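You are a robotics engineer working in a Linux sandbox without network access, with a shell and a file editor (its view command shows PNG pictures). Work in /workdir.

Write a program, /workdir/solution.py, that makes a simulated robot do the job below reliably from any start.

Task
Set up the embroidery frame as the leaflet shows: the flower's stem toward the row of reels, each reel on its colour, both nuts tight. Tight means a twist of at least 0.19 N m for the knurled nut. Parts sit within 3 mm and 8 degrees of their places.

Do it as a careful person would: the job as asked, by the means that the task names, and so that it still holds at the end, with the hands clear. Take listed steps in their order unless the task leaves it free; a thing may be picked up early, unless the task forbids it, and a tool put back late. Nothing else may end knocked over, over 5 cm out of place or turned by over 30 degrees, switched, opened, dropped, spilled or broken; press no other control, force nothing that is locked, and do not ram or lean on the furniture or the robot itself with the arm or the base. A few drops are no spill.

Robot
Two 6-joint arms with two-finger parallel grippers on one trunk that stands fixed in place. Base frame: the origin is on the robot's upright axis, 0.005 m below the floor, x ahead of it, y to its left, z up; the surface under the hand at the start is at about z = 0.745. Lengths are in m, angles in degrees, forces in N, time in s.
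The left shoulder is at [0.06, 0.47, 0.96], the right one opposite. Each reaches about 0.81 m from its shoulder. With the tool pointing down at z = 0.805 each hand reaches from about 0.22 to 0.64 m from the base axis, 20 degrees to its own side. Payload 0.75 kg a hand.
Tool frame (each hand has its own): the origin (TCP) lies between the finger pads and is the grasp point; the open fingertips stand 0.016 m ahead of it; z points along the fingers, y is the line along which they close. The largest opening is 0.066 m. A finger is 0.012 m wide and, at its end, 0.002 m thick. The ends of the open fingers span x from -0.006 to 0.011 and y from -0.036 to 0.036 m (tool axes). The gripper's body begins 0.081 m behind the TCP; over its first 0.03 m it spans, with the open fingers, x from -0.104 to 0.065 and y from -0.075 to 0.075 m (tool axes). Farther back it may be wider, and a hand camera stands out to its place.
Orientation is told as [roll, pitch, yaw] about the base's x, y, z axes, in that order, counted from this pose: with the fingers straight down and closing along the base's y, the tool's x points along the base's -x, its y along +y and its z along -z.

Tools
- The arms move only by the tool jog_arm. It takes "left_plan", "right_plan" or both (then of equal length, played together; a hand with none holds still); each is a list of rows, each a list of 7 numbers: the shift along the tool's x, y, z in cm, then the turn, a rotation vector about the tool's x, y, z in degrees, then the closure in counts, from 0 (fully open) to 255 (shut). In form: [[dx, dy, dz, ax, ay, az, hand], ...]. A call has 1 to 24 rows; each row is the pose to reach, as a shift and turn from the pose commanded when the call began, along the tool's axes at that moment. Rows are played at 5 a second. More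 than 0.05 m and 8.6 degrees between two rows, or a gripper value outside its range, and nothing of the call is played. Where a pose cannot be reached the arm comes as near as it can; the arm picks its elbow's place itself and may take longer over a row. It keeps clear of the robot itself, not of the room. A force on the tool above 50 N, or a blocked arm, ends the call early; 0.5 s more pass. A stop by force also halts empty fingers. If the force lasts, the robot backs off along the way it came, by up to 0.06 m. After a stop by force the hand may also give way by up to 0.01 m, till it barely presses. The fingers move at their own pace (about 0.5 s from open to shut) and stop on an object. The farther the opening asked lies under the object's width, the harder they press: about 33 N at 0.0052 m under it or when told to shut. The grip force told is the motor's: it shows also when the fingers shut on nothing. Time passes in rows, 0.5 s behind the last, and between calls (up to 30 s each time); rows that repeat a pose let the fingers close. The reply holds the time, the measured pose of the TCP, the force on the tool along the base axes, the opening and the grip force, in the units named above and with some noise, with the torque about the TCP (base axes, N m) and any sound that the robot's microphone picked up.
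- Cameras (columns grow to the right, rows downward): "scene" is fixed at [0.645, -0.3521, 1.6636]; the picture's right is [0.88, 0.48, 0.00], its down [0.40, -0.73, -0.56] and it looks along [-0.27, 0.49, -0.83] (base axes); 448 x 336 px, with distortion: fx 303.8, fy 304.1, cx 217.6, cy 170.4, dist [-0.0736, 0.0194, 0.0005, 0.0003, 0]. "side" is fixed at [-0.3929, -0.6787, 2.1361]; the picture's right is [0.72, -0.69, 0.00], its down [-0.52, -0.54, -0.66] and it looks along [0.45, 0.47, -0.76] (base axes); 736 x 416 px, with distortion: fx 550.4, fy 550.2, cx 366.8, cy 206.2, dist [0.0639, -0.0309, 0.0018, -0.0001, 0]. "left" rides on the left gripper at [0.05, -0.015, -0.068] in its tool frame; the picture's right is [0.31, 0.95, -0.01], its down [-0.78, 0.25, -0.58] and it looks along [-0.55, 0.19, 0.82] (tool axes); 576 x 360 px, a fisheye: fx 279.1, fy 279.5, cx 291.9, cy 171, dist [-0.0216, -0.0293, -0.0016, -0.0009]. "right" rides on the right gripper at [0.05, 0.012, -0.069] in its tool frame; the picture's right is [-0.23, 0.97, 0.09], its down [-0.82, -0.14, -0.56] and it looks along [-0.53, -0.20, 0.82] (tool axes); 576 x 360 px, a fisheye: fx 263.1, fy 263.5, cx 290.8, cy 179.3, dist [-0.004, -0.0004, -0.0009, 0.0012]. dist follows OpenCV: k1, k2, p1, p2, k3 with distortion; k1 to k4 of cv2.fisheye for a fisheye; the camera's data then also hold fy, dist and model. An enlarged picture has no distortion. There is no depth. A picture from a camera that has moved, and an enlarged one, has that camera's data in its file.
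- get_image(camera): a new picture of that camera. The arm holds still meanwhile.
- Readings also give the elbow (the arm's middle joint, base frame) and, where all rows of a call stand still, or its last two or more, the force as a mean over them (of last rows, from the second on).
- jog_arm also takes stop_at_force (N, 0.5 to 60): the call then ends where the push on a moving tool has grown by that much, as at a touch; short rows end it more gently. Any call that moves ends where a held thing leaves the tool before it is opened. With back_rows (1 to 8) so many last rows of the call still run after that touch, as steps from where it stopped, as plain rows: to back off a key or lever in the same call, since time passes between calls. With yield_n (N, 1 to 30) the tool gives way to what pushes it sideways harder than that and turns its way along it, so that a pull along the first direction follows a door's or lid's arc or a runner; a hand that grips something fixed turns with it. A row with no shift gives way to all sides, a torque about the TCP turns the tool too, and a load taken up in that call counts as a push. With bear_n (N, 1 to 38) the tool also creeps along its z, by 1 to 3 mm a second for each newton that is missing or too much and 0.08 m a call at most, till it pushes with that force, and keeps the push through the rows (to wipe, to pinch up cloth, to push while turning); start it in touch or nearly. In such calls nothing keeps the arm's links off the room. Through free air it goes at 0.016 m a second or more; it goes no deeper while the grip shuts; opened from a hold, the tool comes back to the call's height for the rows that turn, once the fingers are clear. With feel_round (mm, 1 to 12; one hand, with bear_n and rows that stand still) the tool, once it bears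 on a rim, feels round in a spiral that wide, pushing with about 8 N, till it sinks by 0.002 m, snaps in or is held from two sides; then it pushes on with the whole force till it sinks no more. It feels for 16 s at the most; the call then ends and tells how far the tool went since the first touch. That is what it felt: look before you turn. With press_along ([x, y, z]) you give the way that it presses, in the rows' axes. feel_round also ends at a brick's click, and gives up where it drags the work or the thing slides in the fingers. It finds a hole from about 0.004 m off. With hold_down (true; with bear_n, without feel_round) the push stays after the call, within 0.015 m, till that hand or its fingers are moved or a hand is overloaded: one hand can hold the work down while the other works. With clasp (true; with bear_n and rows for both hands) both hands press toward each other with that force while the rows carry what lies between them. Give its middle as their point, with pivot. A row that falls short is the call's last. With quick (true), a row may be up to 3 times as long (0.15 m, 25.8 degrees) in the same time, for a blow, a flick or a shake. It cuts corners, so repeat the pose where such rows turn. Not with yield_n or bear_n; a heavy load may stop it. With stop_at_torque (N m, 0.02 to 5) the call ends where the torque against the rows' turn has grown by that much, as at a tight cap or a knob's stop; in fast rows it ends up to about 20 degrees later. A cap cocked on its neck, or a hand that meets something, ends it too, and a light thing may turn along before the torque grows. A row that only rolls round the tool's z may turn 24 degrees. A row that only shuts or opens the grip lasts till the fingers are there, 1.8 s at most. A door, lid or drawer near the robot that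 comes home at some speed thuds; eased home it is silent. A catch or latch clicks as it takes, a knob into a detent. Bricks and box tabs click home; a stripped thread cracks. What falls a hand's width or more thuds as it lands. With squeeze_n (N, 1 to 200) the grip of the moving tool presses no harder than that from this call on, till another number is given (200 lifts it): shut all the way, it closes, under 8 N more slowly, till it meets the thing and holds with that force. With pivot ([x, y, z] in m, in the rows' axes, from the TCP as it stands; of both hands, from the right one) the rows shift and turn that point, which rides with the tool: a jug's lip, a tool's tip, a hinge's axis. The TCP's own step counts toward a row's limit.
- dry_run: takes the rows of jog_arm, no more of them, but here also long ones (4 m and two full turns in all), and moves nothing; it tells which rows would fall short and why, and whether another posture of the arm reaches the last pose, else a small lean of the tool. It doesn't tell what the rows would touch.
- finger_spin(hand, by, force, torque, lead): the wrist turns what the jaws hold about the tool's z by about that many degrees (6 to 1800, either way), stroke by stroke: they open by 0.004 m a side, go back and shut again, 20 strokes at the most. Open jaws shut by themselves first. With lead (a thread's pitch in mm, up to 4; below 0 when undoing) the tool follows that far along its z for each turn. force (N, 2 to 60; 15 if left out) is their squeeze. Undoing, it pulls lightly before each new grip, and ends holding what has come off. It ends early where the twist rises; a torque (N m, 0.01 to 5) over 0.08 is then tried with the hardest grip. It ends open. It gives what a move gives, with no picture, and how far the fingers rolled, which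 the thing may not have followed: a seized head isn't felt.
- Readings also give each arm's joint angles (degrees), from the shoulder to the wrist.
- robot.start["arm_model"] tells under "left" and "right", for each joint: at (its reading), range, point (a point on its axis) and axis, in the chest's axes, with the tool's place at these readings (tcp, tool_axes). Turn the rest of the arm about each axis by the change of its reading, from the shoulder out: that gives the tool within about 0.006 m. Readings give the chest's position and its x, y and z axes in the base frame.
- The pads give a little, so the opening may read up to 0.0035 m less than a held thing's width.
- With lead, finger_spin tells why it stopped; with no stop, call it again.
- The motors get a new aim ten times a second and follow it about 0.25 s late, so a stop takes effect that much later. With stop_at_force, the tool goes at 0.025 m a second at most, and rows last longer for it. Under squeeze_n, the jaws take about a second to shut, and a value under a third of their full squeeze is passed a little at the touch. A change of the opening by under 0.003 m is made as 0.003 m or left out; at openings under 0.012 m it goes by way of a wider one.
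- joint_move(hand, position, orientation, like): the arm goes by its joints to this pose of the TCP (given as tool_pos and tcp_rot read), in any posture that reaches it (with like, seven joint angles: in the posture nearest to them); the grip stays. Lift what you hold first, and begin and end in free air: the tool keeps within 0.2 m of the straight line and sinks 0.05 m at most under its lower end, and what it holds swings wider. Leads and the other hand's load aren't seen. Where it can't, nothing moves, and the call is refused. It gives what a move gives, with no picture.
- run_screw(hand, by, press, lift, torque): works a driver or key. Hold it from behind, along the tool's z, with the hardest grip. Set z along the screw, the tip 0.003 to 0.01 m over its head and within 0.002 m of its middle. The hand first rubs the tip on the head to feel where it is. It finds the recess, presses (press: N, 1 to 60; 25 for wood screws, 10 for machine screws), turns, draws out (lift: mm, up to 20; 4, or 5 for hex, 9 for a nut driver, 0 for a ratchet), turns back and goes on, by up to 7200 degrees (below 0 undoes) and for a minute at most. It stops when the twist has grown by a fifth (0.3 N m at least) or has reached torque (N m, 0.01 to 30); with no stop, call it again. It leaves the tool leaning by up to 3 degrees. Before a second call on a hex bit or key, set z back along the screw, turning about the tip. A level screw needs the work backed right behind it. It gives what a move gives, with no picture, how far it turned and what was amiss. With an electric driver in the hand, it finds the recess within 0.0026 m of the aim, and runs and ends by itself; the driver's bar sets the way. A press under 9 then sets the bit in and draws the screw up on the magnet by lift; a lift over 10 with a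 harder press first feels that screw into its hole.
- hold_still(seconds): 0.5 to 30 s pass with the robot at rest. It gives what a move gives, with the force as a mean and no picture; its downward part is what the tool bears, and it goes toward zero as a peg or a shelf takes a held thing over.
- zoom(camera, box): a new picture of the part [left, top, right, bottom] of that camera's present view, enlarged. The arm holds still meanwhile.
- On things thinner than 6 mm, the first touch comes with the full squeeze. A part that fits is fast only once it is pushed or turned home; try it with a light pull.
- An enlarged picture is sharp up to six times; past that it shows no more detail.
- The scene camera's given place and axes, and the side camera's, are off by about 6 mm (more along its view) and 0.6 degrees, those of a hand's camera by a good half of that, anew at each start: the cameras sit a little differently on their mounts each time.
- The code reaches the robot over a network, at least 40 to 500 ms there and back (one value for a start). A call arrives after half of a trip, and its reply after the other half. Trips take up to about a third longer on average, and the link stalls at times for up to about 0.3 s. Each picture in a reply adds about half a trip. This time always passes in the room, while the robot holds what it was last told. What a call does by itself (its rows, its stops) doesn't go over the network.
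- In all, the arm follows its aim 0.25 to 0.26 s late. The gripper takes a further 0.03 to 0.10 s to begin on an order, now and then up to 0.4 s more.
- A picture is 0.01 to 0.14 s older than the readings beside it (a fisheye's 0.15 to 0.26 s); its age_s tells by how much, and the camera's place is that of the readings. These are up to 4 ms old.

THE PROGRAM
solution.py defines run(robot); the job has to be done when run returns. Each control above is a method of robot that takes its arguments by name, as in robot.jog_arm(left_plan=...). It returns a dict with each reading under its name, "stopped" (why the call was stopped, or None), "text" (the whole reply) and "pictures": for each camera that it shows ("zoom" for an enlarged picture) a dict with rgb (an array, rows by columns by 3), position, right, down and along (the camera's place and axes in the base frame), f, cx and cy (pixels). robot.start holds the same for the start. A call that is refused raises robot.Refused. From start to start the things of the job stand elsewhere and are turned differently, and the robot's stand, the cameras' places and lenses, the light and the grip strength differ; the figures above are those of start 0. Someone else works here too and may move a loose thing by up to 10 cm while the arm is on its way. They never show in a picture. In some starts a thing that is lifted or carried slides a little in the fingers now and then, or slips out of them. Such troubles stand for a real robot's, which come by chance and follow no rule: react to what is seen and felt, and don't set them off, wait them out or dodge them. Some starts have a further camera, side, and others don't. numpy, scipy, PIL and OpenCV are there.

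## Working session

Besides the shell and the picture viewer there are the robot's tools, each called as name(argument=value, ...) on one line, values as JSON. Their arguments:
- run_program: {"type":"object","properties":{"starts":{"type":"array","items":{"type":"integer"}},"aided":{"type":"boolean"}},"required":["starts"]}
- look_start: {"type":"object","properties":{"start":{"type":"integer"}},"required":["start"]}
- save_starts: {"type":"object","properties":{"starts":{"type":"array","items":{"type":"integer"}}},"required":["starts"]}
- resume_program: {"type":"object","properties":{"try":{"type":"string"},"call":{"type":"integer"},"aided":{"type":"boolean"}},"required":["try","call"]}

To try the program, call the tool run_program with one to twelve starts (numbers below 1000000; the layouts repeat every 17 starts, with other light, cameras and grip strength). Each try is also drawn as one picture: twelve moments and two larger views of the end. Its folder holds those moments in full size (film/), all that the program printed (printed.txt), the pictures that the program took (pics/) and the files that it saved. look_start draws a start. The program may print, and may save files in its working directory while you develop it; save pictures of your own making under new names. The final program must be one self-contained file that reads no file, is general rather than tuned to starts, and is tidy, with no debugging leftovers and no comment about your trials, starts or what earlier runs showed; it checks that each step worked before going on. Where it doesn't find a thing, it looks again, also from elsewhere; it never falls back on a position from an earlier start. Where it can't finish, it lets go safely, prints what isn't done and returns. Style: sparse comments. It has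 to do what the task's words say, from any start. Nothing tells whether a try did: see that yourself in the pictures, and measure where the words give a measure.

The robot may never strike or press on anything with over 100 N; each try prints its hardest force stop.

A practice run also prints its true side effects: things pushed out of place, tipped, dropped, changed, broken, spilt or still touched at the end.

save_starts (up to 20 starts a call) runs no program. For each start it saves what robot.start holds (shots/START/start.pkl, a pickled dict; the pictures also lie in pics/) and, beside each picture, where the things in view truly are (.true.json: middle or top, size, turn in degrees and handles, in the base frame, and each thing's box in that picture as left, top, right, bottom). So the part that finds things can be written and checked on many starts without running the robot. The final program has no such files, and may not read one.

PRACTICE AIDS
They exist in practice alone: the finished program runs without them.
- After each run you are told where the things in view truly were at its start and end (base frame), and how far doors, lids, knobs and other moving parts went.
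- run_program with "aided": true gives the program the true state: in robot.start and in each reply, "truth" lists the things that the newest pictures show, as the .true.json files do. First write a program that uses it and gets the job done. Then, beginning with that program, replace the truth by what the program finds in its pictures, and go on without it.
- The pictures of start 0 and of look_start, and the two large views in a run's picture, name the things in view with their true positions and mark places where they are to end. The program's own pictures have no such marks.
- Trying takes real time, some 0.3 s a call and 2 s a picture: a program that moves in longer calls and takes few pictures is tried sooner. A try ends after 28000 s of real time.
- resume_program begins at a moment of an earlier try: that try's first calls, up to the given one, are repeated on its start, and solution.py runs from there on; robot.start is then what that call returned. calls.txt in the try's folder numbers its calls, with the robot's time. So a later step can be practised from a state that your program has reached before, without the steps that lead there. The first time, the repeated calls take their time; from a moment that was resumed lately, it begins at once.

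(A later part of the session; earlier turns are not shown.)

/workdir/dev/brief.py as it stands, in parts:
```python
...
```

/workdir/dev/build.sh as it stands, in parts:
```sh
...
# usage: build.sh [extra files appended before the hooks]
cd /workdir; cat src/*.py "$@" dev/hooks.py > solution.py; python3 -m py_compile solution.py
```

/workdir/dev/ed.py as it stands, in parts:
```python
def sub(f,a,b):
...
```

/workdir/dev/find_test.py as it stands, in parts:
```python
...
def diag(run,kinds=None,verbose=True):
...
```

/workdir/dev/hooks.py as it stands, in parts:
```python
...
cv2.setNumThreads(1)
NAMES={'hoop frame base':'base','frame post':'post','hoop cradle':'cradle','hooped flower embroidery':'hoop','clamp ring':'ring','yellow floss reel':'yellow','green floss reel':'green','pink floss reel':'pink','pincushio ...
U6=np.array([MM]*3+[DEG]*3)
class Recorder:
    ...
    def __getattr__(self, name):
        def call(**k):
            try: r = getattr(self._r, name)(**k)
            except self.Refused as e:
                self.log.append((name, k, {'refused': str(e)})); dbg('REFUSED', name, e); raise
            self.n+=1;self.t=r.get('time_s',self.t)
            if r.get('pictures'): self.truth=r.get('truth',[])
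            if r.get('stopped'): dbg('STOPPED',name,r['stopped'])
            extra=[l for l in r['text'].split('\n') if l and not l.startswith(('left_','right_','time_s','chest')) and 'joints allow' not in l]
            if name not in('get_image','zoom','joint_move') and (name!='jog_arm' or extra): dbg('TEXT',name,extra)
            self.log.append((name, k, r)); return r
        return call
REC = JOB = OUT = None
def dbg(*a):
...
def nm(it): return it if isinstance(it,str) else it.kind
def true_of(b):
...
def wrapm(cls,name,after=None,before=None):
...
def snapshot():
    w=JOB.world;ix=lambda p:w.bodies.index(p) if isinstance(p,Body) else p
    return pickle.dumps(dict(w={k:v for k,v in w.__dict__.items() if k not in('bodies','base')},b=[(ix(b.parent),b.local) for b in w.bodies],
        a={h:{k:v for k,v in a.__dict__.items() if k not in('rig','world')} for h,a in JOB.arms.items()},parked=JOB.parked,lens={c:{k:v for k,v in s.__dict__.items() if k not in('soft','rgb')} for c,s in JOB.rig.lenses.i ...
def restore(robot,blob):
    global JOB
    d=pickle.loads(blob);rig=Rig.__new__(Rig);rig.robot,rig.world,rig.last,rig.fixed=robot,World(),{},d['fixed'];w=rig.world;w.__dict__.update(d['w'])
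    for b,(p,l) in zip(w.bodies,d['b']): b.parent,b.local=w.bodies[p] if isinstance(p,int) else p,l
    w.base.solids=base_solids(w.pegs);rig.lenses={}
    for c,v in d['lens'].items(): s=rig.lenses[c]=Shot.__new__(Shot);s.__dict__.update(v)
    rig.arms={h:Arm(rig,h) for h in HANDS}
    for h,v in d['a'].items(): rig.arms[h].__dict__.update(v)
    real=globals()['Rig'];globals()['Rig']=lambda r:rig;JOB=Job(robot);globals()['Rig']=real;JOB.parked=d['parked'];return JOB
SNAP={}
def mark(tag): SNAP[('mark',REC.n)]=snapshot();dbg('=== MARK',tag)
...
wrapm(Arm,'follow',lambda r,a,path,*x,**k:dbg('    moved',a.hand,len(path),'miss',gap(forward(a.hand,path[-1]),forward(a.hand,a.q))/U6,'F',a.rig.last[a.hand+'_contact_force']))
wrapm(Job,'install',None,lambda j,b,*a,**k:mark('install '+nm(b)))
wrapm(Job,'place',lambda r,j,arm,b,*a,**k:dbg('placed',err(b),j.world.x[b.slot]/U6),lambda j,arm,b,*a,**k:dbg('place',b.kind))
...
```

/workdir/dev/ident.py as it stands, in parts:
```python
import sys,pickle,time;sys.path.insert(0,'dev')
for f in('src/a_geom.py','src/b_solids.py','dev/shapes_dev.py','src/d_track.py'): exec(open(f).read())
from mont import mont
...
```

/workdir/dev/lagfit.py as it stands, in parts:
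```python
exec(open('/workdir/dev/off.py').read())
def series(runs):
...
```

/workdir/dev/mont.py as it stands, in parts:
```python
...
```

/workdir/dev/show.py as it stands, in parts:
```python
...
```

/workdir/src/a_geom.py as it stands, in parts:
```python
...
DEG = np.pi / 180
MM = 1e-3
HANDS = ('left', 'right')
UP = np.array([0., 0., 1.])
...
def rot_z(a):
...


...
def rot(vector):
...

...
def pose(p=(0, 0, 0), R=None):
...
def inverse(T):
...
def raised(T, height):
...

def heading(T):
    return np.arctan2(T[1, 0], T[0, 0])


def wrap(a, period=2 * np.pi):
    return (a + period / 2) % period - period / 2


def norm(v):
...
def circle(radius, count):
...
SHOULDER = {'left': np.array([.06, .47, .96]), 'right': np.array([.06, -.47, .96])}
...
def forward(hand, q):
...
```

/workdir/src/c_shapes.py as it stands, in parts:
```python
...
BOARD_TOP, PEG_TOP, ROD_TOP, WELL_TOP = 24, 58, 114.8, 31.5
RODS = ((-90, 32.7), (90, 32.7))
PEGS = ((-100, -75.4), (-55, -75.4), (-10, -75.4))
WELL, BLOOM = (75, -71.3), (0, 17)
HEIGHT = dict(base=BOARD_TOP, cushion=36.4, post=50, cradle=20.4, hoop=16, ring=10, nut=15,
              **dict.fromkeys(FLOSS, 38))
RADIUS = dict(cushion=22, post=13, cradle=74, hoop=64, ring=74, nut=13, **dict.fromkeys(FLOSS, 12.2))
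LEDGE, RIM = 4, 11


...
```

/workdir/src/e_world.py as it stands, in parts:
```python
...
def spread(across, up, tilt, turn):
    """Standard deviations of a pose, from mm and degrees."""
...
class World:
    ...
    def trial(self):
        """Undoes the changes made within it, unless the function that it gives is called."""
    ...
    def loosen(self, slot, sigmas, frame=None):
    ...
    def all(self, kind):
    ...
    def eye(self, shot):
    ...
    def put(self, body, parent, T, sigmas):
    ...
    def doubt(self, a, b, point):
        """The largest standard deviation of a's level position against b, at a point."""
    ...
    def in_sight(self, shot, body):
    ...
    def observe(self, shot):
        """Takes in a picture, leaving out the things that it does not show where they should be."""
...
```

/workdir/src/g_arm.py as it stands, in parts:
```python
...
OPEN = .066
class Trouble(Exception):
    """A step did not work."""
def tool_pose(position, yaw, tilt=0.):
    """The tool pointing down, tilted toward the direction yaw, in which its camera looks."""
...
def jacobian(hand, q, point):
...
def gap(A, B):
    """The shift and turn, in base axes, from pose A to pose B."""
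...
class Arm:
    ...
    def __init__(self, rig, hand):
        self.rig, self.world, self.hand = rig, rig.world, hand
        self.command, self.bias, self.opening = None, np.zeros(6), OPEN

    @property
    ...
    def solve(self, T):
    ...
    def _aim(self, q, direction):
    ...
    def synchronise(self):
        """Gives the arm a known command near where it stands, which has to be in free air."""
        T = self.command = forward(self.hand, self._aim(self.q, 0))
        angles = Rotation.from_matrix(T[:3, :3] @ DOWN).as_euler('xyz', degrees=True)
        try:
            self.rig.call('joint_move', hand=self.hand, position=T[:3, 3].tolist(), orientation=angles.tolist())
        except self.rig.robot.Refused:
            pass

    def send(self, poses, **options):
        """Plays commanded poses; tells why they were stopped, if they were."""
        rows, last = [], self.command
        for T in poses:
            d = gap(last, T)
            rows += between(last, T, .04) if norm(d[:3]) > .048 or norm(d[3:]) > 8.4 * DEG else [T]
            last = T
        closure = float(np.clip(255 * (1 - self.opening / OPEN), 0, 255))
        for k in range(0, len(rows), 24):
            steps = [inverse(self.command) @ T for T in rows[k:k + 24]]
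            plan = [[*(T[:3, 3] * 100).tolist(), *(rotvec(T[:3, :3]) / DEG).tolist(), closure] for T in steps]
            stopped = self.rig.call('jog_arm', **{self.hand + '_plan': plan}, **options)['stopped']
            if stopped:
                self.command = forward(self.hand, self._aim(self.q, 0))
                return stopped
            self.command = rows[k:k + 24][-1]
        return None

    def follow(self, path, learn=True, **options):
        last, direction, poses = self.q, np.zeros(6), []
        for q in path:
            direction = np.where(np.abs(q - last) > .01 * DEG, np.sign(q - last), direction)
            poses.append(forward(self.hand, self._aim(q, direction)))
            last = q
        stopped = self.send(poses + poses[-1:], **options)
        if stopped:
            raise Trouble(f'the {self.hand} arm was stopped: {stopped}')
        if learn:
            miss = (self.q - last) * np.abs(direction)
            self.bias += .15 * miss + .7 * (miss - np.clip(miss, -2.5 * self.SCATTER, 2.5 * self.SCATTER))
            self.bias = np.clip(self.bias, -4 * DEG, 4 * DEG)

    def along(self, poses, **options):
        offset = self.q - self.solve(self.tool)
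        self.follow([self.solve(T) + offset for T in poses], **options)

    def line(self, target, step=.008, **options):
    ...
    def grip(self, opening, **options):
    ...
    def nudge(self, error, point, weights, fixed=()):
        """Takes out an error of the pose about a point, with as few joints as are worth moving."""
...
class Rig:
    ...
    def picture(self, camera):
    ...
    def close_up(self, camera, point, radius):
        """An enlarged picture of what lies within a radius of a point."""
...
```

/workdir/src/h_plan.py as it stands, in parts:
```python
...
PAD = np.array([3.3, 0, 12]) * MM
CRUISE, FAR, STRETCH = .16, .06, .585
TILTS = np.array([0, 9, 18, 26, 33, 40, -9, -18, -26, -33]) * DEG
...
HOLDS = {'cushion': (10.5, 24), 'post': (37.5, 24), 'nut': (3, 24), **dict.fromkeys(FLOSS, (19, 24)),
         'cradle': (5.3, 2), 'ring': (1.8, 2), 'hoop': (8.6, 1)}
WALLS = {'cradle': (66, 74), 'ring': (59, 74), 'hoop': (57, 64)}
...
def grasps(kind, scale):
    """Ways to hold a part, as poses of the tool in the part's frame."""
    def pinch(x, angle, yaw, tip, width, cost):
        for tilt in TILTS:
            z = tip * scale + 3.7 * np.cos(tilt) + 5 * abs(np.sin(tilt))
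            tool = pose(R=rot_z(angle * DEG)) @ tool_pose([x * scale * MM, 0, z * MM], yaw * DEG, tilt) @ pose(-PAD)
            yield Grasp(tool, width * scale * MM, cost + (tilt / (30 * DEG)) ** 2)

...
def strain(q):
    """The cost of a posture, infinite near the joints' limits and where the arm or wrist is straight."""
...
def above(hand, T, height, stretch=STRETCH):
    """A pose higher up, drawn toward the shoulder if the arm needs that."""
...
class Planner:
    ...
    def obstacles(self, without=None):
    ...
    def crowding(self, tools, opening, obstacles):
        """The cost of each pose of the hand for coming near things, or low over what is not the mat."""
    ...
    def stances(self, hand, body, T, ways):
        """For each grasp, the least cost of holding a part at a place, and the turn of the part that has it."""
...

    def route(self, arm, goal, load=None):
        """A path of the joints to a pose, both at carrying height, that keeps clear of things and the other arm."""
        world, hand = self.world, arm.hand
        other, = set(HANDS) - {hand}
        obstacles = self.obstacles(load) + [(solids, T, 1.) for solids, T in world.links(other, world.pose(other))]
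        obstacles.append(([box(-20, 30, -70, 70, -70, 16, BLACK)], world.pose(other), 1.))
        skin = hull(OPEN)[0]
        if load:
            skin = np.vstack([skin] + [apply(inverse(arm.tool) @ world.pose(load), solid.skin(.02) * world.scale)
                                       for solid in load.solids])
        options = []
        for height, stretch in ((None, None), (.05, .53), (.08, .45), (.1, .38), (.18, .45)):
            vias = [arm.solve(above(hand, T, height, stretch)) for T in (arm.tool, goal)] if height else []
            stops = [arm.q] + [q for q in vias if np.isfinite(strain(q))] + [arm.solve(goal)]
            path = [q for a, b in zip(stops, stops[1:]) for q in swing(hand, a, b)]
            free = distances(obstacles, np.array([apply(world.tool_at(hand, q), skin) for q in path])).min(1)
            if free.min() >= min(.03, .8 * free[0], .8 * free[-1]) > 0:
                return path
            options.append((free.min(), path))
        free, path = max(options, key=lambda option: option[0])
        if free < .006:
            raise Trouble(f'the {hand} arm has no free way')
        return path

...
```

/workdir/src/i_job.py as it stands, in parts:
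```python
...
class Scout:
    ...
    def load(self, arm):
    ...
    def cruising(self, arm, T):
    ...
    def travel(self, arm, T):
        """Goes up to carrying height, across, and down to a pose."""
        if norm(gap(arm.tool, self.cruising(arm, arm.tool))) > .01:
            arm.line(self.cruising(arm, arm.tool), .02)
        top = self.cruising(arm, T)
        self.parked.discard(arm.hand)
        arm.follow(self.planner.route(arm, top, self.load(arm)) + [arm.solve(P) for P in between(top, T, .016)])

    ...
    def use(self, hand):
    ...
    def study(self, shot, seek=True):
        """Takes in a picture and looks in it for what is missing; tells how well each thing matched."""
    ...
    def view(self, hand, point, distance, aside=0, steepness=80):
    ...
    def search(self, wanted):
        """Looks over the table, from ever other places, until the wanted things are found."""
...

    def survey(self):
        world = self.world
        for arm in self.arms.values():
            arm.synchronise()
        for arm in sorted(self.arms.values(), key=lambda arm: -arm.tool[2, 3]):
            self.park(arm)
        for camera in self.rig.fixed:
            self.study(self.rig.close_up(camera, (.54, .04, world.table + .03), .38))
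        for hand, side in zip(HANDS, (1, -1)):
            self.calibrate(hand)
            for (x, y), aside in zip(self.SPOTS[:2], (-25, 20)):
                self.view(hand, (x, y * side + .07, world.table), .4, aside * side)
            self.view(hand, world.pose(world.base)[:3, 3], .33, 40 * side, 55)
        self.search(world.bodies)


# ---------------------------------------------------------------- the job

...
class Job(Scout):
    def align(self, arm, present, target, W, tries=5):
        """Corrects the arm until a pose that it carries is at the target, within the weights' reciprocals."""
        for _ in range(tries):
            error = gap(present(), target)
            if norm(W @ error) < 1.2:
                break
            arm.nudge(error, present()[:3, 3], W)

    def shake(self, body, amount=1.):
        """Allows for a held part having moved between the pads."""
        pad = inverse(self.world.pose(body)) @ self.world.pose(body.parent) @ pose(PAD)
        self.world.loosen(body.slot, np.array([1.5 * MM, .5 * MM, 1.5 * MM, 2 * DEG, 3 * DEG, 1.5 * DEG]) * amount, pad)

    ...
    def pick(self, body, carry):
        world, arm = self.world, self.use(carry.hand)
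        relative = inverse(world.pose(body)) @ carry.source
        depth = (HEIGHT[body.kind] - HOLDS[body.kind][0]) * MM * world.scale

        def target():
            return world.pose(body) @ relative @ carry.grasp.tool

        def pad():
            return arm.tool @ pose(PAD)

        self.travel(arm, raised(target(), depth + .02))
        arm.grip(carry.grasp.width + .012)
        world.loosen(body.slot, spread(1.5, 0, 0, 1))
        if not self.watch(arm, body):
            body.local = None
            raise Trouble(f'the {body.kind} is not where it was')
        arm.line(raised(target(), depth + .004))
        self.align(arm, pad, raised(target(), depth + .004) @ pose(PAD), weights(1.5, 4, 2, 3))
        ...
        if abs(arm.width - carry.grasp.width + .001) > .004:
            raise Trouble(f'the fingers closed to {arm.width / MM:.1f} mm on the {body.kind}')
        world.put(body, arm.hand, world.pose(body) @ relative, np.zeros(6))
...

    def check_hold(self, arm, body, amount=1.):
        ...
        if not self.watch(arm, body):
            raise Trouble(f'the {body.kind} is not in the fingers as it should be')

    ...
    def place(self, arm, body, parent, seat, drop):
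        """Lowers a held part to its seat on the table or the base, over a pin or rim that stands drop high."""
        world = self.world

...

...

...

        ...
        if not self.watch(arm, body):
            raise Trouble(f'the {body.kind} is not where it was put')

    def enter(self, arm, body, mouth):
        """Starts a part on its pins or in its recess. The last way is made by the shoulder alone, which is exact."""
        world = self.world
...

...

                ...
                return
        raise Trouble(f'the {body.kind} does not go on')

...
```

```bash
cd /workdir && python3 dev/brief.py 015_start10 | grep -v TEXT
```

```text
2 Tz [0.22, 0.05, -0.04] [-2.1, -0.4, 0.8] q [36.6 26.7 90.4 0.6 62.6 -158.7] w 0.0237 (([0.426, -0.195, 0.855], -124.0), ([0.395, -0.108], -91.0))
3 STOPPED jog_arm stopped in row 11 (right hand): the torque grew by the amount asked; the commanded pose is now the measured one
4 Tz [0.22, -0.23, -0.15] [-3.1, -1.7, -1.1] q [36.6 26.6 90.4 0.6 62.7 -82.8] w 0.0235 (([0.425, -0.196, 0.855], 161.0), ([0.394, -0.108], -91.0))
6 Tz [0.41, 0.14, -0.08] [-3.0, -4.2, 2.8] q [36.6 26.6 90.5 0.3 62.8 -174.9] w 0.0237 (([0.425, -0.196, 0.855], -107.0), ([0.394, -0.108], -91.0))
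7 STOPPED jog_arm stopped in row 14 (right hand): the torque grew by the amount asked; the commanded pose is now the measured one
8 Tz [0.08, -0.36, -0.22] [-2.9, 0.0, 0.1] q [36.9 26.6 90.5 0. 62.6 -74.4] w 0.0235 (([0.424, -0.196, 0.855], 154.0), ([0.394, -0.108], -91.0))
10 Tz [-0.41, -0.09, -0.06] [-1.2, 1.0, -0.5] q [36.8 26.6 90.5 0.1 62.8 -135.4] w 0.0235 (([0.424, -0.196, 0.855], -145.0), ([0.394, -0.108], -91.0))
11 STOPPED jog_arm stopped in row 17 (right hand): the torque grew by the amount asked; the commanded pose is now the measured one
12 Tz [0.12, -0.36, -0.21] [-3.9, -2.2, 0.2] q [37. 26.6 90.5 -0.2 62.5 -72.3] w 0.0235 (([0.424, -0.196, 0.855], 152.0), ([0.394, -0.108], -91.0))
13 STOPPED jog_arm stopped in row 5 (right hand): the torque grew by the amount asked; the commanded pose is now the measured one
14 Tz [0.1, -0.1, -0.14] [-2.8, -1.7, -0.6] q [37. 26.6 90.5 -0.4 62.5 -67.5] w 0.0235 (([0.424, -0.196, 0.855], 147.0), ([0.394, -0.108], -91.0))
15 STOPPED jog_arm stopped in row 4 (right hand): the torque grew by the amount asked; the commanded pose is now the measured one
16 Tz [-0.16, -0.1, -0.4] [-1.9, -0.3, 0.1] q [37.1 26.6 90.5 -0.5 62.5 -64.9] w 0.0235 (([0.424, -0.196, 0.855], 145.0), ([0.394, -0.108], -91.0))
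16 === MARK end
```

```bash
cd /workdir && python3 - <<'E'
import sys,json,glob;sys.path.insert(0,'dev')
from ed import sub
print('tilted at start:',{(f.split('/')[1],t['name'],t['tilt']) for f in glob.glob('shots/*/pics/*.true.json') for t in (lambda j:j if isinstance(j,list) else j['things'])(json.load(open(f))) if t['tilt']>3 and any(k in t['name'] for k in('floss','frame post','nut','pincush','hoop','clamp ring'))})
sub('src/g_arm.py',"""                self.command = forward(self.hand, self._aim(self.q, 0))
                return stopped""","""                self.command = forward(self.hand, np.clip(self.q, self._aim(self.q, -1), self._aim(self.q, 1)))
                self.synchronous = False
                return stopped""")
sub('src/g_arm.py',"""        self.command, self.bias, self.opening = None, np.zeros(6), OPEN
""","""        self.command, self.synchronous, self.bias, self.opening = None, False, np.zeros(6), OPEN
""")
sub('src/g_arm.py',"""        T = self.command = forward(self.hand, self._aim(self.q, 0))
""","""        T = forward(self.hand, self._aim(self.q, 0))
""")
sub('src/g_arm.py',"""        except self.rig.robot.Refused:
            pass
""","""        except self.rig.robot.Refused:
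            T = T if self.command is None else self.command
        self.command, self.synchronous = T, True
""")
sub('src/g_arm.py',"""        if stopped:
            raise Trouble(f'the {self.hand} arm was stopped: {stopped}')
        if learn:""","""        if stopped and 'torque' not in stopped:
            raise Trouble(f'the {self.hand} arm was {stopped}')
        if learn and self.synchronous:""")
sub('src/g_arm.py',"""-4 * DEG, 4 * DEG)
""","""-4 * DEG, 4 * DEG)
        return stopped
""")
sub('src/g_arm.py',"        self.follow([self.solve(T) + offset for T in poses], **options)","        return self.follow([self.solve(T) + offset for T in poses], **options)")
sub('src/a_geom.py','''def heading(T):''','''def turned(T, point, angle):
    """A pose turned about the upright through a point."""
    return pose(point, rot_z(angle)) @ pose(-point) @ T


def heading(T):''')
sub('src/a_geom.py','''def wrap(a''','''def lean(T):
    return np.arccos(np.clip(T[2, 2], -1, 1))


def wrap(a''')
sub('src/c_shapes.py',"LEDGE, RIM = 4, 11","LEDGE, RIM = 4, 11\nPITCH, LEAD_IN = 1.25, 2.5")
sub('src/h_plan.py',"""            tool = pose(R=rot_z(angle * DEG)) @ tool_pose([x * scale * MM, 0, z * MM], yaw * DEG, tilt) @ pose(-PAD)
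""","""            pad = PAD * [.25, 1, 1] if kind == 'nut' and not tilt else PAD
            tool = pose(R=rot_z(angle * DEG)) @ tool_pose([x * scale * MM, 0, z * MM], yaw * DEG, tilt) @ pose(-pad)
""")
sub('src/h_plan.py',"CRUISE, FAR, STRETCH = .16, .06, .585","CRUISE, FAR, STRETCH, NOTCH = .16, .06, .585, 7.5 * DEG")
sub('src/h_plan.py','''    def route(self''','''    def sweep(self, arm, nut, tool, sense):
        """By how many notches a hand can turn about a nut from a pose."""
        tools = [turned(tool, self.world.pose(nut)[:3, 3], sense * k * NOTCH) for k in range(42)]
        path = np.array([arm.solve(T) for T in tools])
        cost = self.crowding(tools, .038, self.obstacles()) + [strain(q) for q in path]
        able = (cost[1:] < cost[0] + 1.5) & (np.abs(np.diff(path, axis=0)).max(1) < 2.5 * NOTCH)
        return np.argmin(np.append(able, False))

    def stroke(self, arms, nut, seat):
        """The arm, the first pose about the nut's foot, and the notches of the longest stroke on a seated nut."""
        ways, options = grasps('nut', self.world.scale), []
        with self.world.trial():
            self.world.put(nut, None, seat, np.zeros(6))
            for arm in arms:
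                for grasp, cost, T in zip(ways, *self.stances(arm.hand, nut, seat, ways)):
                    if np.isfinite(cost):
                        tool = raised(T @ grasp.tool, MM)
                        back, on = (self.sweep(arm, nut, tool, sense) for sense in (1, -1))
                        first = pose(R=rot_z(back * NOTCH)) @ pose(-T[:3, 3]) @ tool
                        options.append(((back + on) / (5 + cost + grasp.cost), arm, first, back + on))
        if not any(option[0] for option in options):
            raise Trouble('no arm can turn the nut')
        return max(options, key=lambda option: option[0])[1:]

    def route(self''')
s=open('src/i_job.py').read()
a,b=s.split('# ---------------------------------------------------------------- the job')
open('src/i_scout.py','w').write(a)
import os;os.remove('src/i_job.py')
sub('src/i_scout.py',"""        top = self.cruising(arm, T)
""","""        if not arm.synchronous:
            arm.synchronise()
        top = self.cruising(arm, T)
""")
sub('src/i_scout.py','''    def survey(self):''','''    def recover(self, body, point):
        """Finds a body that is no longer where it was, looking about its last place first."""
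        body.parent = body.local = None
        point = np.append(point[:2], self.world.table)
        for hand in sorted(HANDS, key=lambda hand: norm(point - SHOULDER[hand])):
            for distance, aside, steepness in ((.34, 0, 65), (.3, 35, 55), (.3, -35, 80)):
                if not body.known:
                    self.view(hand, point, distance, aside, steepness)
        self.search([body])

    def survey(self):''')
E
cat > src/j_job.py <<'E'
# ---------------------------------------------------------------- the job

SNUG, TIGHT = .13, .29

# A part's place on the base, and the height of the pin or rim over which it goes there, in mm.
Step = collections.namedtuple('Step', 'body at height mouth')


def weights(across, up, tilt, turn):
    return np.diag(1 / spread(across, up, tilt, turn))


class Job(Scout):
    def __init__(self, robot):
        super().__init__(robot)
        self.tight = set()

    def align(self, arm, present, target, W, tries=5):
        """Corrects the arm until a pose that it carries is at the target, within the weights' reciprocals."""
        for k in range(tries):
            error = gap(present(), target)
            if norm(W @ error) < 1.2 + .15 * k:
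                break
            arm.nudge(error, present()[:3, 3], W)

    def shake(self, body, amount=1.):
        """Allows for a held part having moved between the pads."""
        pad = inverse(self.world.pose(body)) @ self.world.pose(body.parent) @ pose(PAD)
        self.world.loosen(body.slot, np.array([1.5 * MM, .5 * MM, 1.5 * MM, 2 * DEG, 3 * DEG, 1.5 * DEG]) * amount, pad)

    def watch(self, arm, body):
        share, count = self.study(self.rig.picture(arm.hand), seek=False).get(body, (0, 0))
        return share > .38 and count >= 8

    def clamp(self, arm, body, width):
        arm.grip(0)
        if abs(arm.width - width + .001) > .004:
            raise Trouble(f'the fingers closed to {arm.width / MM:.1f} mm on the {body.kind}')

    def pick(self, body, carry):
        world, arm = self.world, self.use(carry.hand)
        relative = inverse(world.pose(body)) @ carry.source
        depth = (HEIGHT[body.kind] - HOLDS[body.kind][0]) * MM * world.scale

        def target():
            return world.pose(body) @ relative @ carry.grasp.tool

        def pad():
            return arm.tool @ pose(PAD)

        self.travel(arm, raised(target(), depth + .02))
        arm.grip(carry.grasp.width + .012)
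        world.loosen(body.slot, spread(1.5, 0, 0, 1))
        if not self.watch(arm, body):
            raise Trouble(f'the {body.kind} is not where it was')
        arm.line(raised(target(), depth + .004))
        self.align(arm, pad, raised(target(), depth + .004) @ pose(PAD), weights(1.8, 4, 2, 3))
        arm.line(raised(target(), .001), .005)
        self.align(arm, pad, target() @ pose(PAD), weights(.9, .8, 2, 3))
        self.clamp(arm, body, carry.grasp.width)
        world.put(body, arm.hand, world.pose(body) @ relative, np.zeros(6))
        arm.line(above(arm.hand, arm.tool, .03), .006)
        self.check_hold(arm, body)

    def check_hold(self, arm, body, amount=1.):
        for amount in (amount, 2.5):
            self.shake(body, amount)
            if self.watch(arm, body):
                return
        raise Trouble(f'the {body.kind} is not in the fingers as it should be')

    def move(self, arm, body, T):
        """The tool's pose that has a held part at T."""
        return T @ inverse(self.world.pose(body)) @ arm.tool

    def enter(self, arm, body, mouth, depth):
        """Starts a part on its pins or in its recess. The last way is made by the shoulder alone, which is exact."""
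        world = self.world
        turn = {1: 2, 2: .3}.get(HOLDS[body.kind][1], 15)
        for aside in np.vstack([np.zeros((3, 2)), circle(1.5 * MM, 5)]):
            arc = jacobian(arm.hand, arm.q, mouth()[:3, 3])[:, 1]
            arc /= arc[2]

            def hover():
                return pose(mouth()[:3, 3] + [*aside, 0] + arc[:3] * .006, rot(arc[3:] * .006) @ mouth()[:3, :3])

            W = weights(.4, 2.5, 1, turn)
            W[[0, 1, 3, 4, 5], 2] = -(W @ arc)[[0, 1, 3, 4, 5]]
            arm.line(self.move(arm, body, hover()), .005)
            world.loosen(world.base.slot, spread(.7, 0, 0, .3))
            self.check_hold(arm, body, .5)
            self.sharpen(arm, body)
            self.align(arm, lambda: world.pose(body), hover(), W, 9)
            sink = gap(world.pose(body), raised(mouth(), -.007))[2]
            step = np.eye(6)[1] * sink / jacobian(arm.hand, arm.q, mouth()[:3, 3])[2, 1]
            arm.follow([arm.q + step * k / 5 for k in range(1, 6)], learn=False)
            world.loosen(world.base.slot, spread(.7, 0, 0, .3))
            self.check_hold(arm, body, .4)
            if gap(mouth(), world.pose(body))[2] < -min(.55 * depth, .003):
                return
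        raise Trouble(f'the {body.kind} does not go on')

    def sharpen(self, arm, body):
        """Takes further views of a part against the base while its place there is in doubt."""
        world, point = self.world, self.world.pose(body)[:3, 3]
        for camera in [HANDS[arm.hand == 'left']] + self.rig.fixed:
            if camera in world.anchored and world.doubt(body, world.base, point) > .25 * MM:
                if world.in_sight(self.rig.lenses[camera], body):
                    world.observe(self.rig.close_up(camera, point, .13 if body.kind in WALLS else .07))

    def place(self, arm, body, parent, seat, drop):
        """Lowers a held part to its seat on the table or the base, over a pin or rim that stands drop high."""
        world = self.world

        def goal(height):
            return raised(world.pose(parent) @ seat, height)

        self.travel(arm, self.move(arm, body, goal(drop + .02)))
        self.check_hold(arm, body)
        if drop:
            self.enter(arm, body, lambda: goal(drop), drop)
        if drop and body.kind == 'nut':
            self.turn(arm, body, self.planner.sweep(arm, body, arm.tool, -1) * NOTCH, NOTCH, SNUG)
        else:
            arm.line(self.move(arm, body, goal(-.001)), .004, learn=False)
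        short = max(gap(goal(0), world.pose(body))[2], 0) / MM
        arm.grip(arm.width + .012)
        world.put(body, parent, goal(0), spread(1.5, 1 + short, 1, 2) if drop else spread(2, 0, 0, 2))
        arm.line(above(arm.hand, arm.tool, .05), .007)
        world.loosen(world.base.slot, spread(1, 0, 0, .4) * bool(parent))
        if not self.watch(arm, body):
            raise Trouble(f'the {body.kind} is not where it was put')

    def turn(self, arm, nut, angle, step, torque, shift=np.zeros(3)):
        """Screws a held nut down by an angle; tells whether its twist rose to the torque on the way."""
        parts = np.linspace(0, 1, max(round(angle / step), 1) + 1)[1:]
        point, lead = self.world.pose(nut)[:3, 3], PITCH * MM * angle / (2 * np.pi)
        if lean(arm.tool) > 175.5 * DEG:
            change = np.array([0, -lead / jacobian(arm.hand, arm.q, point)[2, 1], 0, 0, 0, angle])
            return arm.follow(arm.q + np.outer(parts, change), learn=False, stop_at_torque=torque)
        return arm.along([pose((shift - UP * lead) * part) @ turned(arm.tool, point, -angle * part) for part in parts],
                         learn=False, stop_at_torque=torque)

    def tighten(self, nut, seat):
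        """Runs a nut down in strokes until it is snug, then turns it on slowly until it is tight."""
        world = self.world
        arm, first, notches = self.planner.stroke(self.arms.values(), nut, world.pose(world.base) @ seat)
        width, home, snug = 2 * RADIUS['nut'] * MM * world.scale, world.pose(nut)[:3, 3], False

        def start(notch=0):
            return pose(world.pose(nut)[:3, 3], rot_z(-notch * NOTCH)) @ first

        self.travel(self.use(arm.hand), raised(start(notches // 2), .03))
        arm.grip(width + .014)
        self.watch(arm, nut)
        arm.line(raised(start(notches // 2), .003), .005)
        for _ in range(6 + 600 // notches):
            done = round((heading(first @ inverse(arm.tool)) + 2 * NOTCH) % (2 * np.pi) / NOTCH) - 2
            arm.along([raised(start(k), .003) for k in range(done, 0, -1)] + [start()])
            world.loosen(world.base.slot, spread(1.5, 0, 0, 3 if snug else .7))
            world.loosen(nut.slot, spread(.1, .3 + notches / 50, .1, 0))
            if not self.watch(arm, nut):
                raise Trouble('the nut is not on its rod')
            self.align(arm, lambda: arm.tool @ pose(PAD), start() @ pose(PAD), weights(.9, 1, 1.2, 6))
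            self.clamp(arm, nut, width)
            if snug:
                if self.turn(arm, nut, min(notches * NOTCH, 21 * DEG), 1.5 * DEG, TIGHT):
                    self.tight.add(nut)
                snug = False
            else:
                drift = np.clip(home - world.pose(nut)[:3, 3], -.002, .002) * [1, 1, 0]
                snug = self.turn(arm, nut, notches * NOTCH, NOTCH, SNUG, drift)
            arm.grip(width + .014)
            if nut in self.tight:
                arm.line(above(arm.hand, arm.tool, .05), .007)
                world.loosen(world.base.slot, spread(1.5, 0, 0, 2))
                self.watch(arm, nut)
                return
        raise Trouble('the nut does not get tight')

    def seat(self, step, height):
        return pose(np.array([*step.at, height]) * MM * self.world.scale)

    def sits(self, step, slack=0.):
        """Whether a part is at its place, or no more than slack above it."""
        world, body = self.world, step.body
        if not body.known or body.parent is not world.base:
            return False
        T = inverse(world.pose(world.base) @ self.seat(step, step.height)) @ world.pose(body)
        period = 2 * np.pi / HOLDS[body.kind][1]
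        return (norm(T[:2, 3]) < .003 and T[2, 3] < .0022 + slack and lean(T) < 5 * DEG
                and (body.kind not in WALLS or lean(T) < 1.8 * DEG and abs(wrap(heading(T), period)) < 5 * DEG))

    def done(self, step):
        return self.sits(step) and (step.body.kind != 'nut' or step.body in self.tight)

    def advance(self, step):
        """Does the next thing that a step needs."""
        world, body = self.world, step.body
        height = step.mouth - LEAD_IN if body.kind == 'nut' else step.height
        if body.kind == 'nut' and self.sits(step, (height - step.height) * MM):
            return self.tighten(body, self.seat(step, step.height))
        carry, direct = self.planner.carry(body, world.pose(world.base) @ self.seat(step, height))
        parent = world.base if carry.goal[2, 3] > world.table + .01 else None
        seat = inverse(world.pose(parent)) @ carry.goal
        self.pick(body, carry)
        self.place(self.arms[carry.hand], body, parent, seat, (step.mouth - height) * MM * world.scale * direct)

    def install(self, step):
        for _ in range(6):
            if self.done(step):
                return
            try:
                self.advance(step)
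            except Trouble:
                if any(self.load(arm) and arm.width > .003 for arm in self.arms.values()):
                    raise
                point = self.world.pose(step.body)[:3, 3]
                for arm in self.arms.values():
                    if arm.hand not in self.parked and not arm.opening:
                        arm.grip(arm.width + .012)
                self.recover(step.body, point)
                if not step.body.known:
                    raise
        raise Trouble(f'the {step.body.kind} does not stay at its place')

    def steps(self):
        world, middle, shelf = self.world, np.mean(RODS, 0), BOARD_TOP + HEIGHT['post']
        ears = shelf + HEIGHT['cradle']
        return [*(Step(*world.all(colour), at, BOARD_TOP, PEG_TOP) for colour, at in zip(world.pegs, PEGS)),
                Step(*world.all('cushion'), WELL, BOARD_TOP, WELL_TOP),
                *(Step(body, at, BOARD_TOP, ROD_TOP) for body, at in zip(world.all('post'), RODS)),
                Step(*world.all('cradle'), middle, shelf, ROD_TOP),
                Step(*world.all('hoop'), middle, shelf + LEDGE, shelf + RIM),
                Step(*world.all('ring'), middle, ears, ROD_TOP),
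                *(Step(body, at, ears + HEIGHT['ring'], ROD_TOP) for body, at in zip(world.all('nut'), RODS))]


E
python3 - <<'E'
import sys;sys.path.insert(0,'/workdir/dev')
from ed import sub
sub('dev/hooks.py',"wrapm(Job,'install',None,lambda j,b,*a,**k:mark('install '+nm(b)))","""def seated(j,s):
    if not s.body.known: return 'unknown'
    return gap(j.world.pose(j.world.base)@j.seat(s,s.height),j.world.pose(s.body)@pose(R=rot_z(0 if s.body.kind=='hoop' else heading(j.world.pose(j.world.base))-heading(j.world.pose(s.body)))))/U6
wrapm(Job,'advance',lambda r,j,s:dbg('seat error',seated(j,s),j.done(s)),lambda j,s:mark('advance '+nm(s.body)))
def tn(b):
    t=true_of(b)[0];tb=true_of(JOB.world.base)[0]
    return t and (t['centre'][2],t['yaw'],t['tilt']),tb and (tb['centre'][:2],tb['yaw'])
wrapm(Job,'turn',lambda r,j,arm,n,a,s,t,*x:dbg(f'turn {a/DEG:.0f} {t} stop {bool(r)} w {arm.width} Tz',j.rig.last[arm.hand+'_ft_torque'][2],'before',tn(n)))
wrapm(Planner,'stroke',lambda r,*a:dbg('stroke',r[0].hand,f'tilt {np.arcsin(-r[1][2,0])/DEG:.0f}',r[2]))""")
sub('dev/hooks.py',"parked=JOB.parked,","parked=JOB.parked,tight=[ix(b) for b in getattr(JOB,'tight',[])],")
sub('dev/hooks.py',"JOB.parked=d['parked'];","JOB.parked=d['parked'];JOB.tight={w.bodies[i] for i in d.get('tight',[])};")
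sub('dev/hooks.py',"and 'joints allow' not in l]","and 'joints allow' not in l and 'stopped in' not in l]")
sub('dev/hooks.py',"dbg('STOPPED',name,r['stopped'])","dbg('STOPPED',name,r['stopped'].split(';')[0])")
sub('dev/hooks.py',"            if r.get('pictures'): self.truth=r.get('truth',[])\n","""            if r.get('pictures'):
                self.truth=r.get('truth',[])
                for t in self.truth:
                    if t['name'] in NAMES and t['tilt']>20 and (key:=(t['name'],round(t['centre'][0],2),round(t['centre'][1],2))) not in SEEN: SEEN.add(key);dbg('TIPPED',t['name'],t['centre'],t['tilt'])
""")
sub('dev/hooks.py',"REC = JOB = OUT = None","REC = JOB = OUT = None;SEEN=set()")
E
cat > dev/x_all.py <<'E'
def run(robot):
    job=Job(robot);job.survey()
    job.search=lambda w:None
    for s in job.steps(): job.install(s)
E
dev/build.sh dev/x_all.py
```

```text
tilted at start: set()
```

run_program(starts=[0,1,3,12], aided=true)

```text
start 0: the program ran to its end; ended at 327 s after 148 calls; force stops 0; side effects: hf cushion is still touched; picture: runs/016_start0/film.png
truly, at the start (base frame, m): hoop frame base middle [0.461, 0.186, 0.799], turned -85.0 degrees; frame post middle [0.381, -0.148, 0.768], turned -134.0 degrees; frame post middle [0.34, -0.019, 0.768], turned -80.0 degrees; hoop cradle middle [0.336, 0.49, 0.754], turned -85.0 degrees; hooped flower embroidery middle [0.515, -0.099, 0.752], turned -62.0 degrees; clamp ring middle [0.679, 0.453, 0.75], turned -81.0 degrees; yellow floss reel middle [0.332, 0.045, 0.763], turned 160.0 degrees; green floss reel middle [0.284, -0.124, 0.763], turned -112.0 degrees; pink floss reel middle [0.404, -0.199, 0.763], turned -35.0 degrees; pincushion middle [0.497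, -0.205, 0.762], turned -62.0 degrees; knurled nut middle [0.302, -0.197, 0.752], turned 152.0 degrees; knurled nut middle [0.438, -0.239, 0.752], turned -72.0 degrees; embroidery frame leaflet middle [0.715, 0.094, 0.877], turned -93.0 degrees
truly, at the end (base frame, m): hoop frame base middle [0.461, 0.186, 0.799], turned -85.0 degrees; frame post middle [0.381, -0.148, 0.768], turned -134.0 degrees; frame post middle [0.34, -0.019, 0.768], turned -80.0 degrees; hoop cradle middle [0.336, 0.49, 0.754], turned -85.0 degrees; hooped flower embroidery middle [0.515, -0.099, 0.752], turned -62.0 degrees; clamp ring middle [0.679, 0.453, 0.75], turned -81.0 degrees; yellow floss reel middle [0.382, 0.274, 0.785], turned 172.0 degrees; green floss reel middle [0.385, 0.231, 0.785], turned -122.0 degrees; pink floss reel middle [0.39, 0.189, 0.785], turned -3.0 degrees; pincushion middle [0.401, 0.111, 0.795], turned 19.0 degrees; knurled nut middle [0.302, -0.197, 0.752], turned 152.0 degrees; knurled nut middle [0.438, -0.239, 0.752], turned -72.0 degrees; embroidery frame leaflet middle [0.715, 0.094, 0.877], turned -93.0 degrees
old
    raise Trouble(f'the {body.kind} is not in the fingers as it should be')
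<run_path>.Trouble: the cushion is not in the fingers as it should be

calls 148, real 215 s, cpu 19 s

start 1: the program ran to its end; ended at 670 s after 358 calls; force stops 0; side effects: none; picture: runs/016_start1/film.png
truly, at the start (base frame, m): hoop frame base middle [0.494, 0.039, 0.806], turned -119.0 degrees; frame post middle [0.355, -0.245, 0.772], turned 156.0 degrees; frame post middle [0.255, -0.325, 0.772], turned -134.0 degrees; hoop cradle middle [0.51, 0.362, 0.756], turned -119.0 degrees; hooped flower embroidery middle [0.502, -0.223, 0.754], turned -71.0 degrees; clamp ring middle [0.731, 0.302, 0.751], turned 17.0 degrees; pink floss reel middle [0.34, -0.288, 0.765], turned 118.0 degrees; green floss reel middle [0.48, -0.384, 0.765], turned 94.0 degrees; yellow floss reel middle [0.298, -0.063, 0.765], turned -101.0 degrees; pincushion middle [0.385, -0.38, 0.765], turned 8.0 degrees; knurled nut middle [0.263, -0.22, 0.753], turned -66.0 degrees; knurled nut middle [0.34, -0.345, 0.753], turned 173.0 degrees; black thread cone middle [0.461, -0.56, 0.808], turned -163.0 degrees; blank card middle [0.231, -0.692, 0.758], turned -117.0 degrees; pattern card middle [0.481, -0.743, 0.758], turned -77.0 degrees
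truly, at the end (base frame, m): hoop frame base middle [0.495, 0.039, 0.806], turned -119.0 degrees; frame post middle [0.572, 0.105, 0.797], turned -129.0 degrees; frame post middle [0.477, -0.062, 0.797], turned 32.0 degrees; hoop cradle middle [0.525, 0.022, 0.835], turned 61.0 degrees; hooped flower embroidery middle [0.525, 0.022, 0.837], turned -119.0 degrees; clamp ring middle [0.525, 0.021, 0.856], turned 61.0 degrees; pink floss reel middle [0.477, 0.171, 0.791], turned 131.0 degrees; green floss reel middle [0.454, 0.129, 0.791], turned 115.0 degrees; yellow floss reel middle [0.43, 0.087, 0.791], turned -110.0 degrees; pincushion middle [0.39, 0.007, 0.79], turned 114.0 degrees; knurled nut middle [0.263, -0.22, 0.753], turned -66.0 degrees; knurled nut middle [0.34, -0.345, 0.753], turned 173.0 degrees; embroidery frame leaflet middle [0.742, -0.1, 0.878], turned -105.0 degrees
"solution.py", line 1572, in place
    raise Trouble(f'the {body.kind} is not where it was put')
<run_path>.Trouble: the ring is not where it was put

calls 358, real 492 s, cpu 41 s

start 3: the program ran to its end; ended at 314 s after 166 calls; force stops 0; side effects: none; picture: runs/016_start3/film.png
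truly, at the start (base frame, m): hoop frame base middle [0.436, 0.093, 0.792], turned -82.0 degrees; frame post middle [0.454, -0.3, 0.759], turned -130.0 degrees; frame post middle [0.634, -0.281, 0.759], turned -114.0 degrees; hoop cradle middle [0.306, 0.342, 0.744], turned -66.0 degrees; hooped flower embroidery middle [0.57, -0.125, 0.741], turned -47.0 degrees; clamp ring middle [0.598, 0.41, 0.738], turned 45.0 degrees; pink floss reel middle [0.293, -0.002, 0.753], turned -71.0 degrees; green floss reel middle [0.517, -0.309, 0.753], turned 152.0 degrees; yellow floss reel middle [0.312, -0.061, 0.753], turned -66.0 degrees; pincushion middle [0.406, -0.086, 0.752], turned -154.0 degrees; knurled nut middle [0.416, -0.253, 0.741], turned -148.0 degrees; knurled nut middle [0.353, -0.282, 0.741], turned -55.0 degrees; embroidery frame leaflet middle [0.725, 0.024, 0.866], turned -81.0 degrees
truly, at the end (base frame, m): hoop frame base middle [0.436, 0.093, 0.792], turned -82.0 degrees; frame post middle [0.454, -0.3, 0.759], turned -130.0 degrees; frame post middle [0.634, -0.281, 0.759], turned -114.0 degrees; hoop cradle middle [0.306, 0.342, 0.744], turned -66.0 degrees; hooped flower embroidery middle [0.57, -0.125, 0.741], turned -47.0 degrees; clamp ring middle [0.598, 0.41, 0.738], turned 45.0 degrees; pink floss reel middle [0.345, 0.182, 0.777], turned -17.0 degrees; green floss reel middle [0.352, 0.137, 0.777], turned -53.0 degrees; yellow floss reel middle [0.358, 0.091, 0.777], turned -38.0 degrees; pincushion middle [0.375, 0.007, 0.777], turned -176.0 degrees; knurled nut middle [0.416, -0.253, 0.741], turned -148.0 degrees; knurled nut middle [0.353, -0.282, 0.741], turned -55.0 degrees; embroidery frame leaflet middle [0.725, 0.024, 0.866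], turned -81.0 degrees
lution.py", line 1572, in place
    raise Trouble(f'the {body.kind} is not where it was put')
<run_path>.Trouble: the cushion is not where it was put

calls 166, real 211 s, cpu 16 s

start 12: the program ran to its end; ended at 626 s after 331 calls; force stops 0; side effects: none; picture: runs/016_start12/film.png
truly, at the start (base frame, m): hoop frame base middle [0.473, 0.049, 0.803], turned 174.0 degrees; frame post middle [0.343, -0.183, 0.769], turned -107.0 degrees; frame post middle [0.31, -0.242, 0.769], turned -120.0 degrees; hoop cradle middle [0.434, 0.348, 0.754], turned -83.0 degrees; hooped flower embroidery middle [0.713, 0.37, 0.752], turned -7.0 degrees; clamp ring middle [0.533, -0.218, 0.748], turned 84.0 degrees; green floss reel middle [0.457, -0.379, 0.763], turned 5.0 degrees; pink floss reel middle [0.422, -0.236, 0.763], turned 153.0 degrees; yellow floss reel middle [0.583, -0.377, 0.763], turned 61.0 degrees; pincushion middle [0.371, -0.358, 0.762], turned -11.0 degrees; knurled nut middle [0.362, -0.287, 0.751], turned -85.0 degrees; knurled nut middle [0.431, -0.139, 0.751], turned 44.0 degrees
truly, at the end (base frame, m): hoop frame base middle [0.477, 0.05, 0.803], turned 174.0 degrees; frame post middle [0.566, 0.007, 0.794], turned 172.0 degrees; frame post middle [0.38, 0.026, 0.794], turned -67.0 degrees; hoop cradle middle [0.473, 0.016, 0.853], turned -6.0 degrees; hooped flower embroidery middle [0.713, 0.37, 0.752], turned -7.0 degrees; clamp ring middle [0.533, -0.218, 0.748], turned 84.0 degrees; green floss reel middle [0.588, 0.116, 0.788], turned 148.0 degrees; pink floss reel middle [0.542, 0.121, 0.788], turned -137.0 degrees; yellow floss reel middle [0.495, 0.127, 0.788], turned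 164.0 degrees; pincushion middle [0.406, 0.131, 0.787], turned -62.0 degrees; knurled nut middle [0.362, -0.287, 0.751], turned -85.0 degrees; knurled nut middle [0.431, -0.139, 0.751], turned 44.0 degrees; grey thread cone middle [0.545, 0.572, 0.801], turned 110.0 degrees; embroidery frame leaflet middle [0.762, -0.068, 0.876], turned -96.0 degrees
olution.py", line 1572, in place
    raise Trouble(f'the {body.kind} is not where it was put')
<run_path>.Trouble: the cradle is not where it was put

calls 331, real 436 s, cpu 33 s
```

```bash
cd /workdir && python3 dev/brief.py 016_start0 140 148 | grep -v '^ \|Trace'; echo;  python3 dev/brief.py 016_start3 135 150 | grep -v '^ \|Trace'; for s in 1 12; do echo; n=$(grep -m1 TROUBLE runs/016_start$s/dbg.txt | sed 's/\[\([0-9]*\).*/\1/'); python3 dev/brief.py 016_start$s $((n-16)) $n; python3 dev/brief.py 016_start$s $((n-5)) $((n-1)) 2 | grep moved; done
```

```text
141 see right cush:0.69/87 | cushion err [1.3 -0.1 0.8] tilt 0.8/0 doubt 0.92
141 place cushion
145 see right base:0.70/404 cush:0.59/87 | cushion err [0.5 -0.9 1.9] tilt 0.4/0 doubt 0.51
145 enter
146 moved right 3 miss [-0.4 -0.8 -1.3 -0.2 0.1 -0.2] F [-10.2, -14.9, 3.4]
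147 see right base:0.66/381 cush:0.34/87 | cushion err [0.5 -1.1 1.5] tilt 0.3/0 doubt 0.97
148 see right base:0.66/381 cush:0.36/89 | cushion err [0.5 -1.1 1.5] tilt 0.3/0 doubt 4.27
148 TROUBLE the cushion is not in the fingers as it should be
<run_path>.Trouble: the cushion is not in the fingers as it should be

148 === MARK end


135 see right base:0.65/160 cush:0.56/92 | cushion err [0. 0.1 1.4] tilt 1.0/0 doubt 0.47
135 place cushion
138 see right base:0.61/364 cush:0.54/92 | cushion err [-0.4 0.2 2.3] tilt 1.1/1 doubt 0.46
138 enter
139 moved right 3 miss [1.8 -2. -0.8 0.2 0. -0.6] F [0.2, 1.1, 4.0]
140 see right base:0.64/356 cush:0.43/93 | cushion err [-0. 0.8 1.4] tilt 1.0/0 doubt 0.49
(3 nudges) 145 see right base:0.56/337 cush:0.47/67 | cushion err [0. 0.5 1.6] tilt 0.9/1 doubt 0.63
145 entered
146 moved right 1 miss [0.7 0.8 3.1 -0. 0. -0.2] F [-3.2, -4.8, 10.5]
147 grip right 54.8 -> 54.9 0.1
149 TROUBLE the cushion is not where it was put

327 see left ring:0.51/72 | ring err [-1.5 -0.5 0.1] tilt 1.1/0 yaw 16.9/15.0 doubt 1.36
327 place ring
331 see left base:0.91/49 ring:0.59/68 | ring err [-0.3 -1.6 -0.2] tilt 0.2/1 yaw 59.8/59.0 doubt 1.26
331 enter
332 moved left 3 miss [-1.2 2.4 -2.5 0.5 0.1 -0.2] F [2.2, -3.5, 2.7]
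333 see left base:0.92/53 ring:0.56/70 | ring err [-0.5 -1.7 0.3] tilt 0.5/1 yaw 60.2/60.0 doubt 1.16
334 see right base:0.48/115 ring:0.79/419 | ring err [0.1 -0.3 0.3] tilt 0.9/1 yaw 60.3/60.0 doubt 0.43
335 see side base:0.79/234 ring:0.60/259 | ring err [0.2 0. 0.2] tilt 0.9/1 yaw 60.3/60.0 doubt 0.23
(2 nudges) 339 see left base:0.91/60 ring:0.80/66 | ring err [-1.1 0.2 0.1] tilt 1.0/1 yaw 60.9/61.0 doubt 0.57
339 entered
340 moved left 4 miss [0.3 -0.8 3.6 -0.3 -0.3 0.3] F [-0.1, -0.9, 7.0]
341 grip left 26.3 -> 26.2 0.1
343 TROUBLE the ring is not where it was put
338 moved left 5 miss [0.1 0.4 -1.1 0.1 0.1 0.1] F [-10.8, 15.4, -1.9]
340 moved left 4 miss [0.3 -0.8 3.6 -0.3 -0.3 0.3] F [-0.1, -0.9, 7.0]
342 moved left 8 miss [-0.3 -0.8 2.3 -0.2 0. -0.4] F [0.3, 1.4, -6.8]

300 see left crad:0.78/151 | cradle err [-2.7 0.3 1. ] tilt 0.5/0 yaw -81.8/-82.0 doubt 0.75
300 place cradle
304 see left base:0.75/149 crad:0.69/107 | cradle err [-0. 0.8 0.7] tilt 0.1/0 yaw -5.4/-6.0 doubt 0.34
304 enter
305 moved left 3 miss [1.3 -1.6 -1.3 0.2 0.2 -0. ] F [2.3, -2.1, 4.0]
306 see left base:0.76/153 crad:0.69/103 | cradle err [-0.6 0.1 1.6] tilt 0.2/0 yaw -5.5/-6.0 doubt 0.34
307 see right base:0.53/161 crad:0.73/351 | cradle err [-0.3 -0.1 1.2] tilt 0.3/0 yaw -5.5/-6.0 doubt 0.27
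308 see side base:0.60/176 crad:0.75/214 | cradle err [-0.4 -0.2 1.2] tilt 0.3/0 yaw -5.7/-6.0 doubt 0.19
(2 nudges) 312 see left base:0.82/147 crad:0.69/102 | cradle err [-0.5 0.3 0.7] tilt 0.7/1 yaw -5.6/-6.0 doubt 0.29
312 entered
313 moved left 10 miss [0.1 -0.3 16.1 -0.6 -0.3 -0.4] F [1.7, 1.4, 23.0]
314 grip left 19.3 -> 17.0 0.0
316 TROUBLE the cradle is not where it was put
311 moved left 5 miss [-0.8 -0.1 1.5 -0.2 -0.1 0.1] F [1.4, -0.8, 3.4]
313 moved left 10 miss [0.1 -0.3 16.1 -0.6 -0.3 -0.4] F [1.7, 1.4, 23.0]
315 moved left 8 miss [-1. 1.7 -0.1 0.2 0. 0.6] F [-2.0, 1.9, -6.4]
```

```bash
cd /workdir && export OMP_NUM_THREADS=1 OPENBLAS_NUM_THREADS=1; python3 dev/show.py 016_start0 147 016_start3 149 016_start1 343 016_start12 316; python3 - <<'E'
exec(open('/workdir/dev/off.py').read())
for r,i,k in (('016_start1',343,'clamp ring'),('016_start12',316,'hoop cradle')):
    print([t for t in load(r)[i][2]['truth'] if t['name']==k])
E
```

```text
147 base:0.66/381 ring:0.61/103 cushion:0.34/87 post:0.09/9 right:0.90/33
149 base:0.67/354 cradle:0.85/7 ring:0.51/30 hoop:0.78/90 cushion:0.37/51 green:0.95/4 yellow:0.51/20 post:0.51/13 right:0.96/43
343 base:0.93/48 cradle:0.72/7 ring:0.34/172 hoop:0.79/54 pink:0.85/45 green:0.89/22 left:0.96/50
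316 base:0.64/173 cradle:0.10/155 ring:0.22/17 hoop:0.72/50 cushion:0.52/25 yellow:0.78/10 post:0.69/9 left:0.96/47
[{'name': 'clamp ring', 'centre': [0.525, 0.021, 0.856], 'size': [0.225, 0.157, 0.011], 'yaw': 61.0, 'tilt': 2, 'foot_top_z': [0.845, 0.866]}]
[{'name': 'hoop cradle', 'centre': [0.473, 0.016, 0.853], 'size': [0.219, 0.153, 0.021], 'yaw': -6.0, 'tilt': 6, 'foot_top_z': [0.828, 0.878]}]
```

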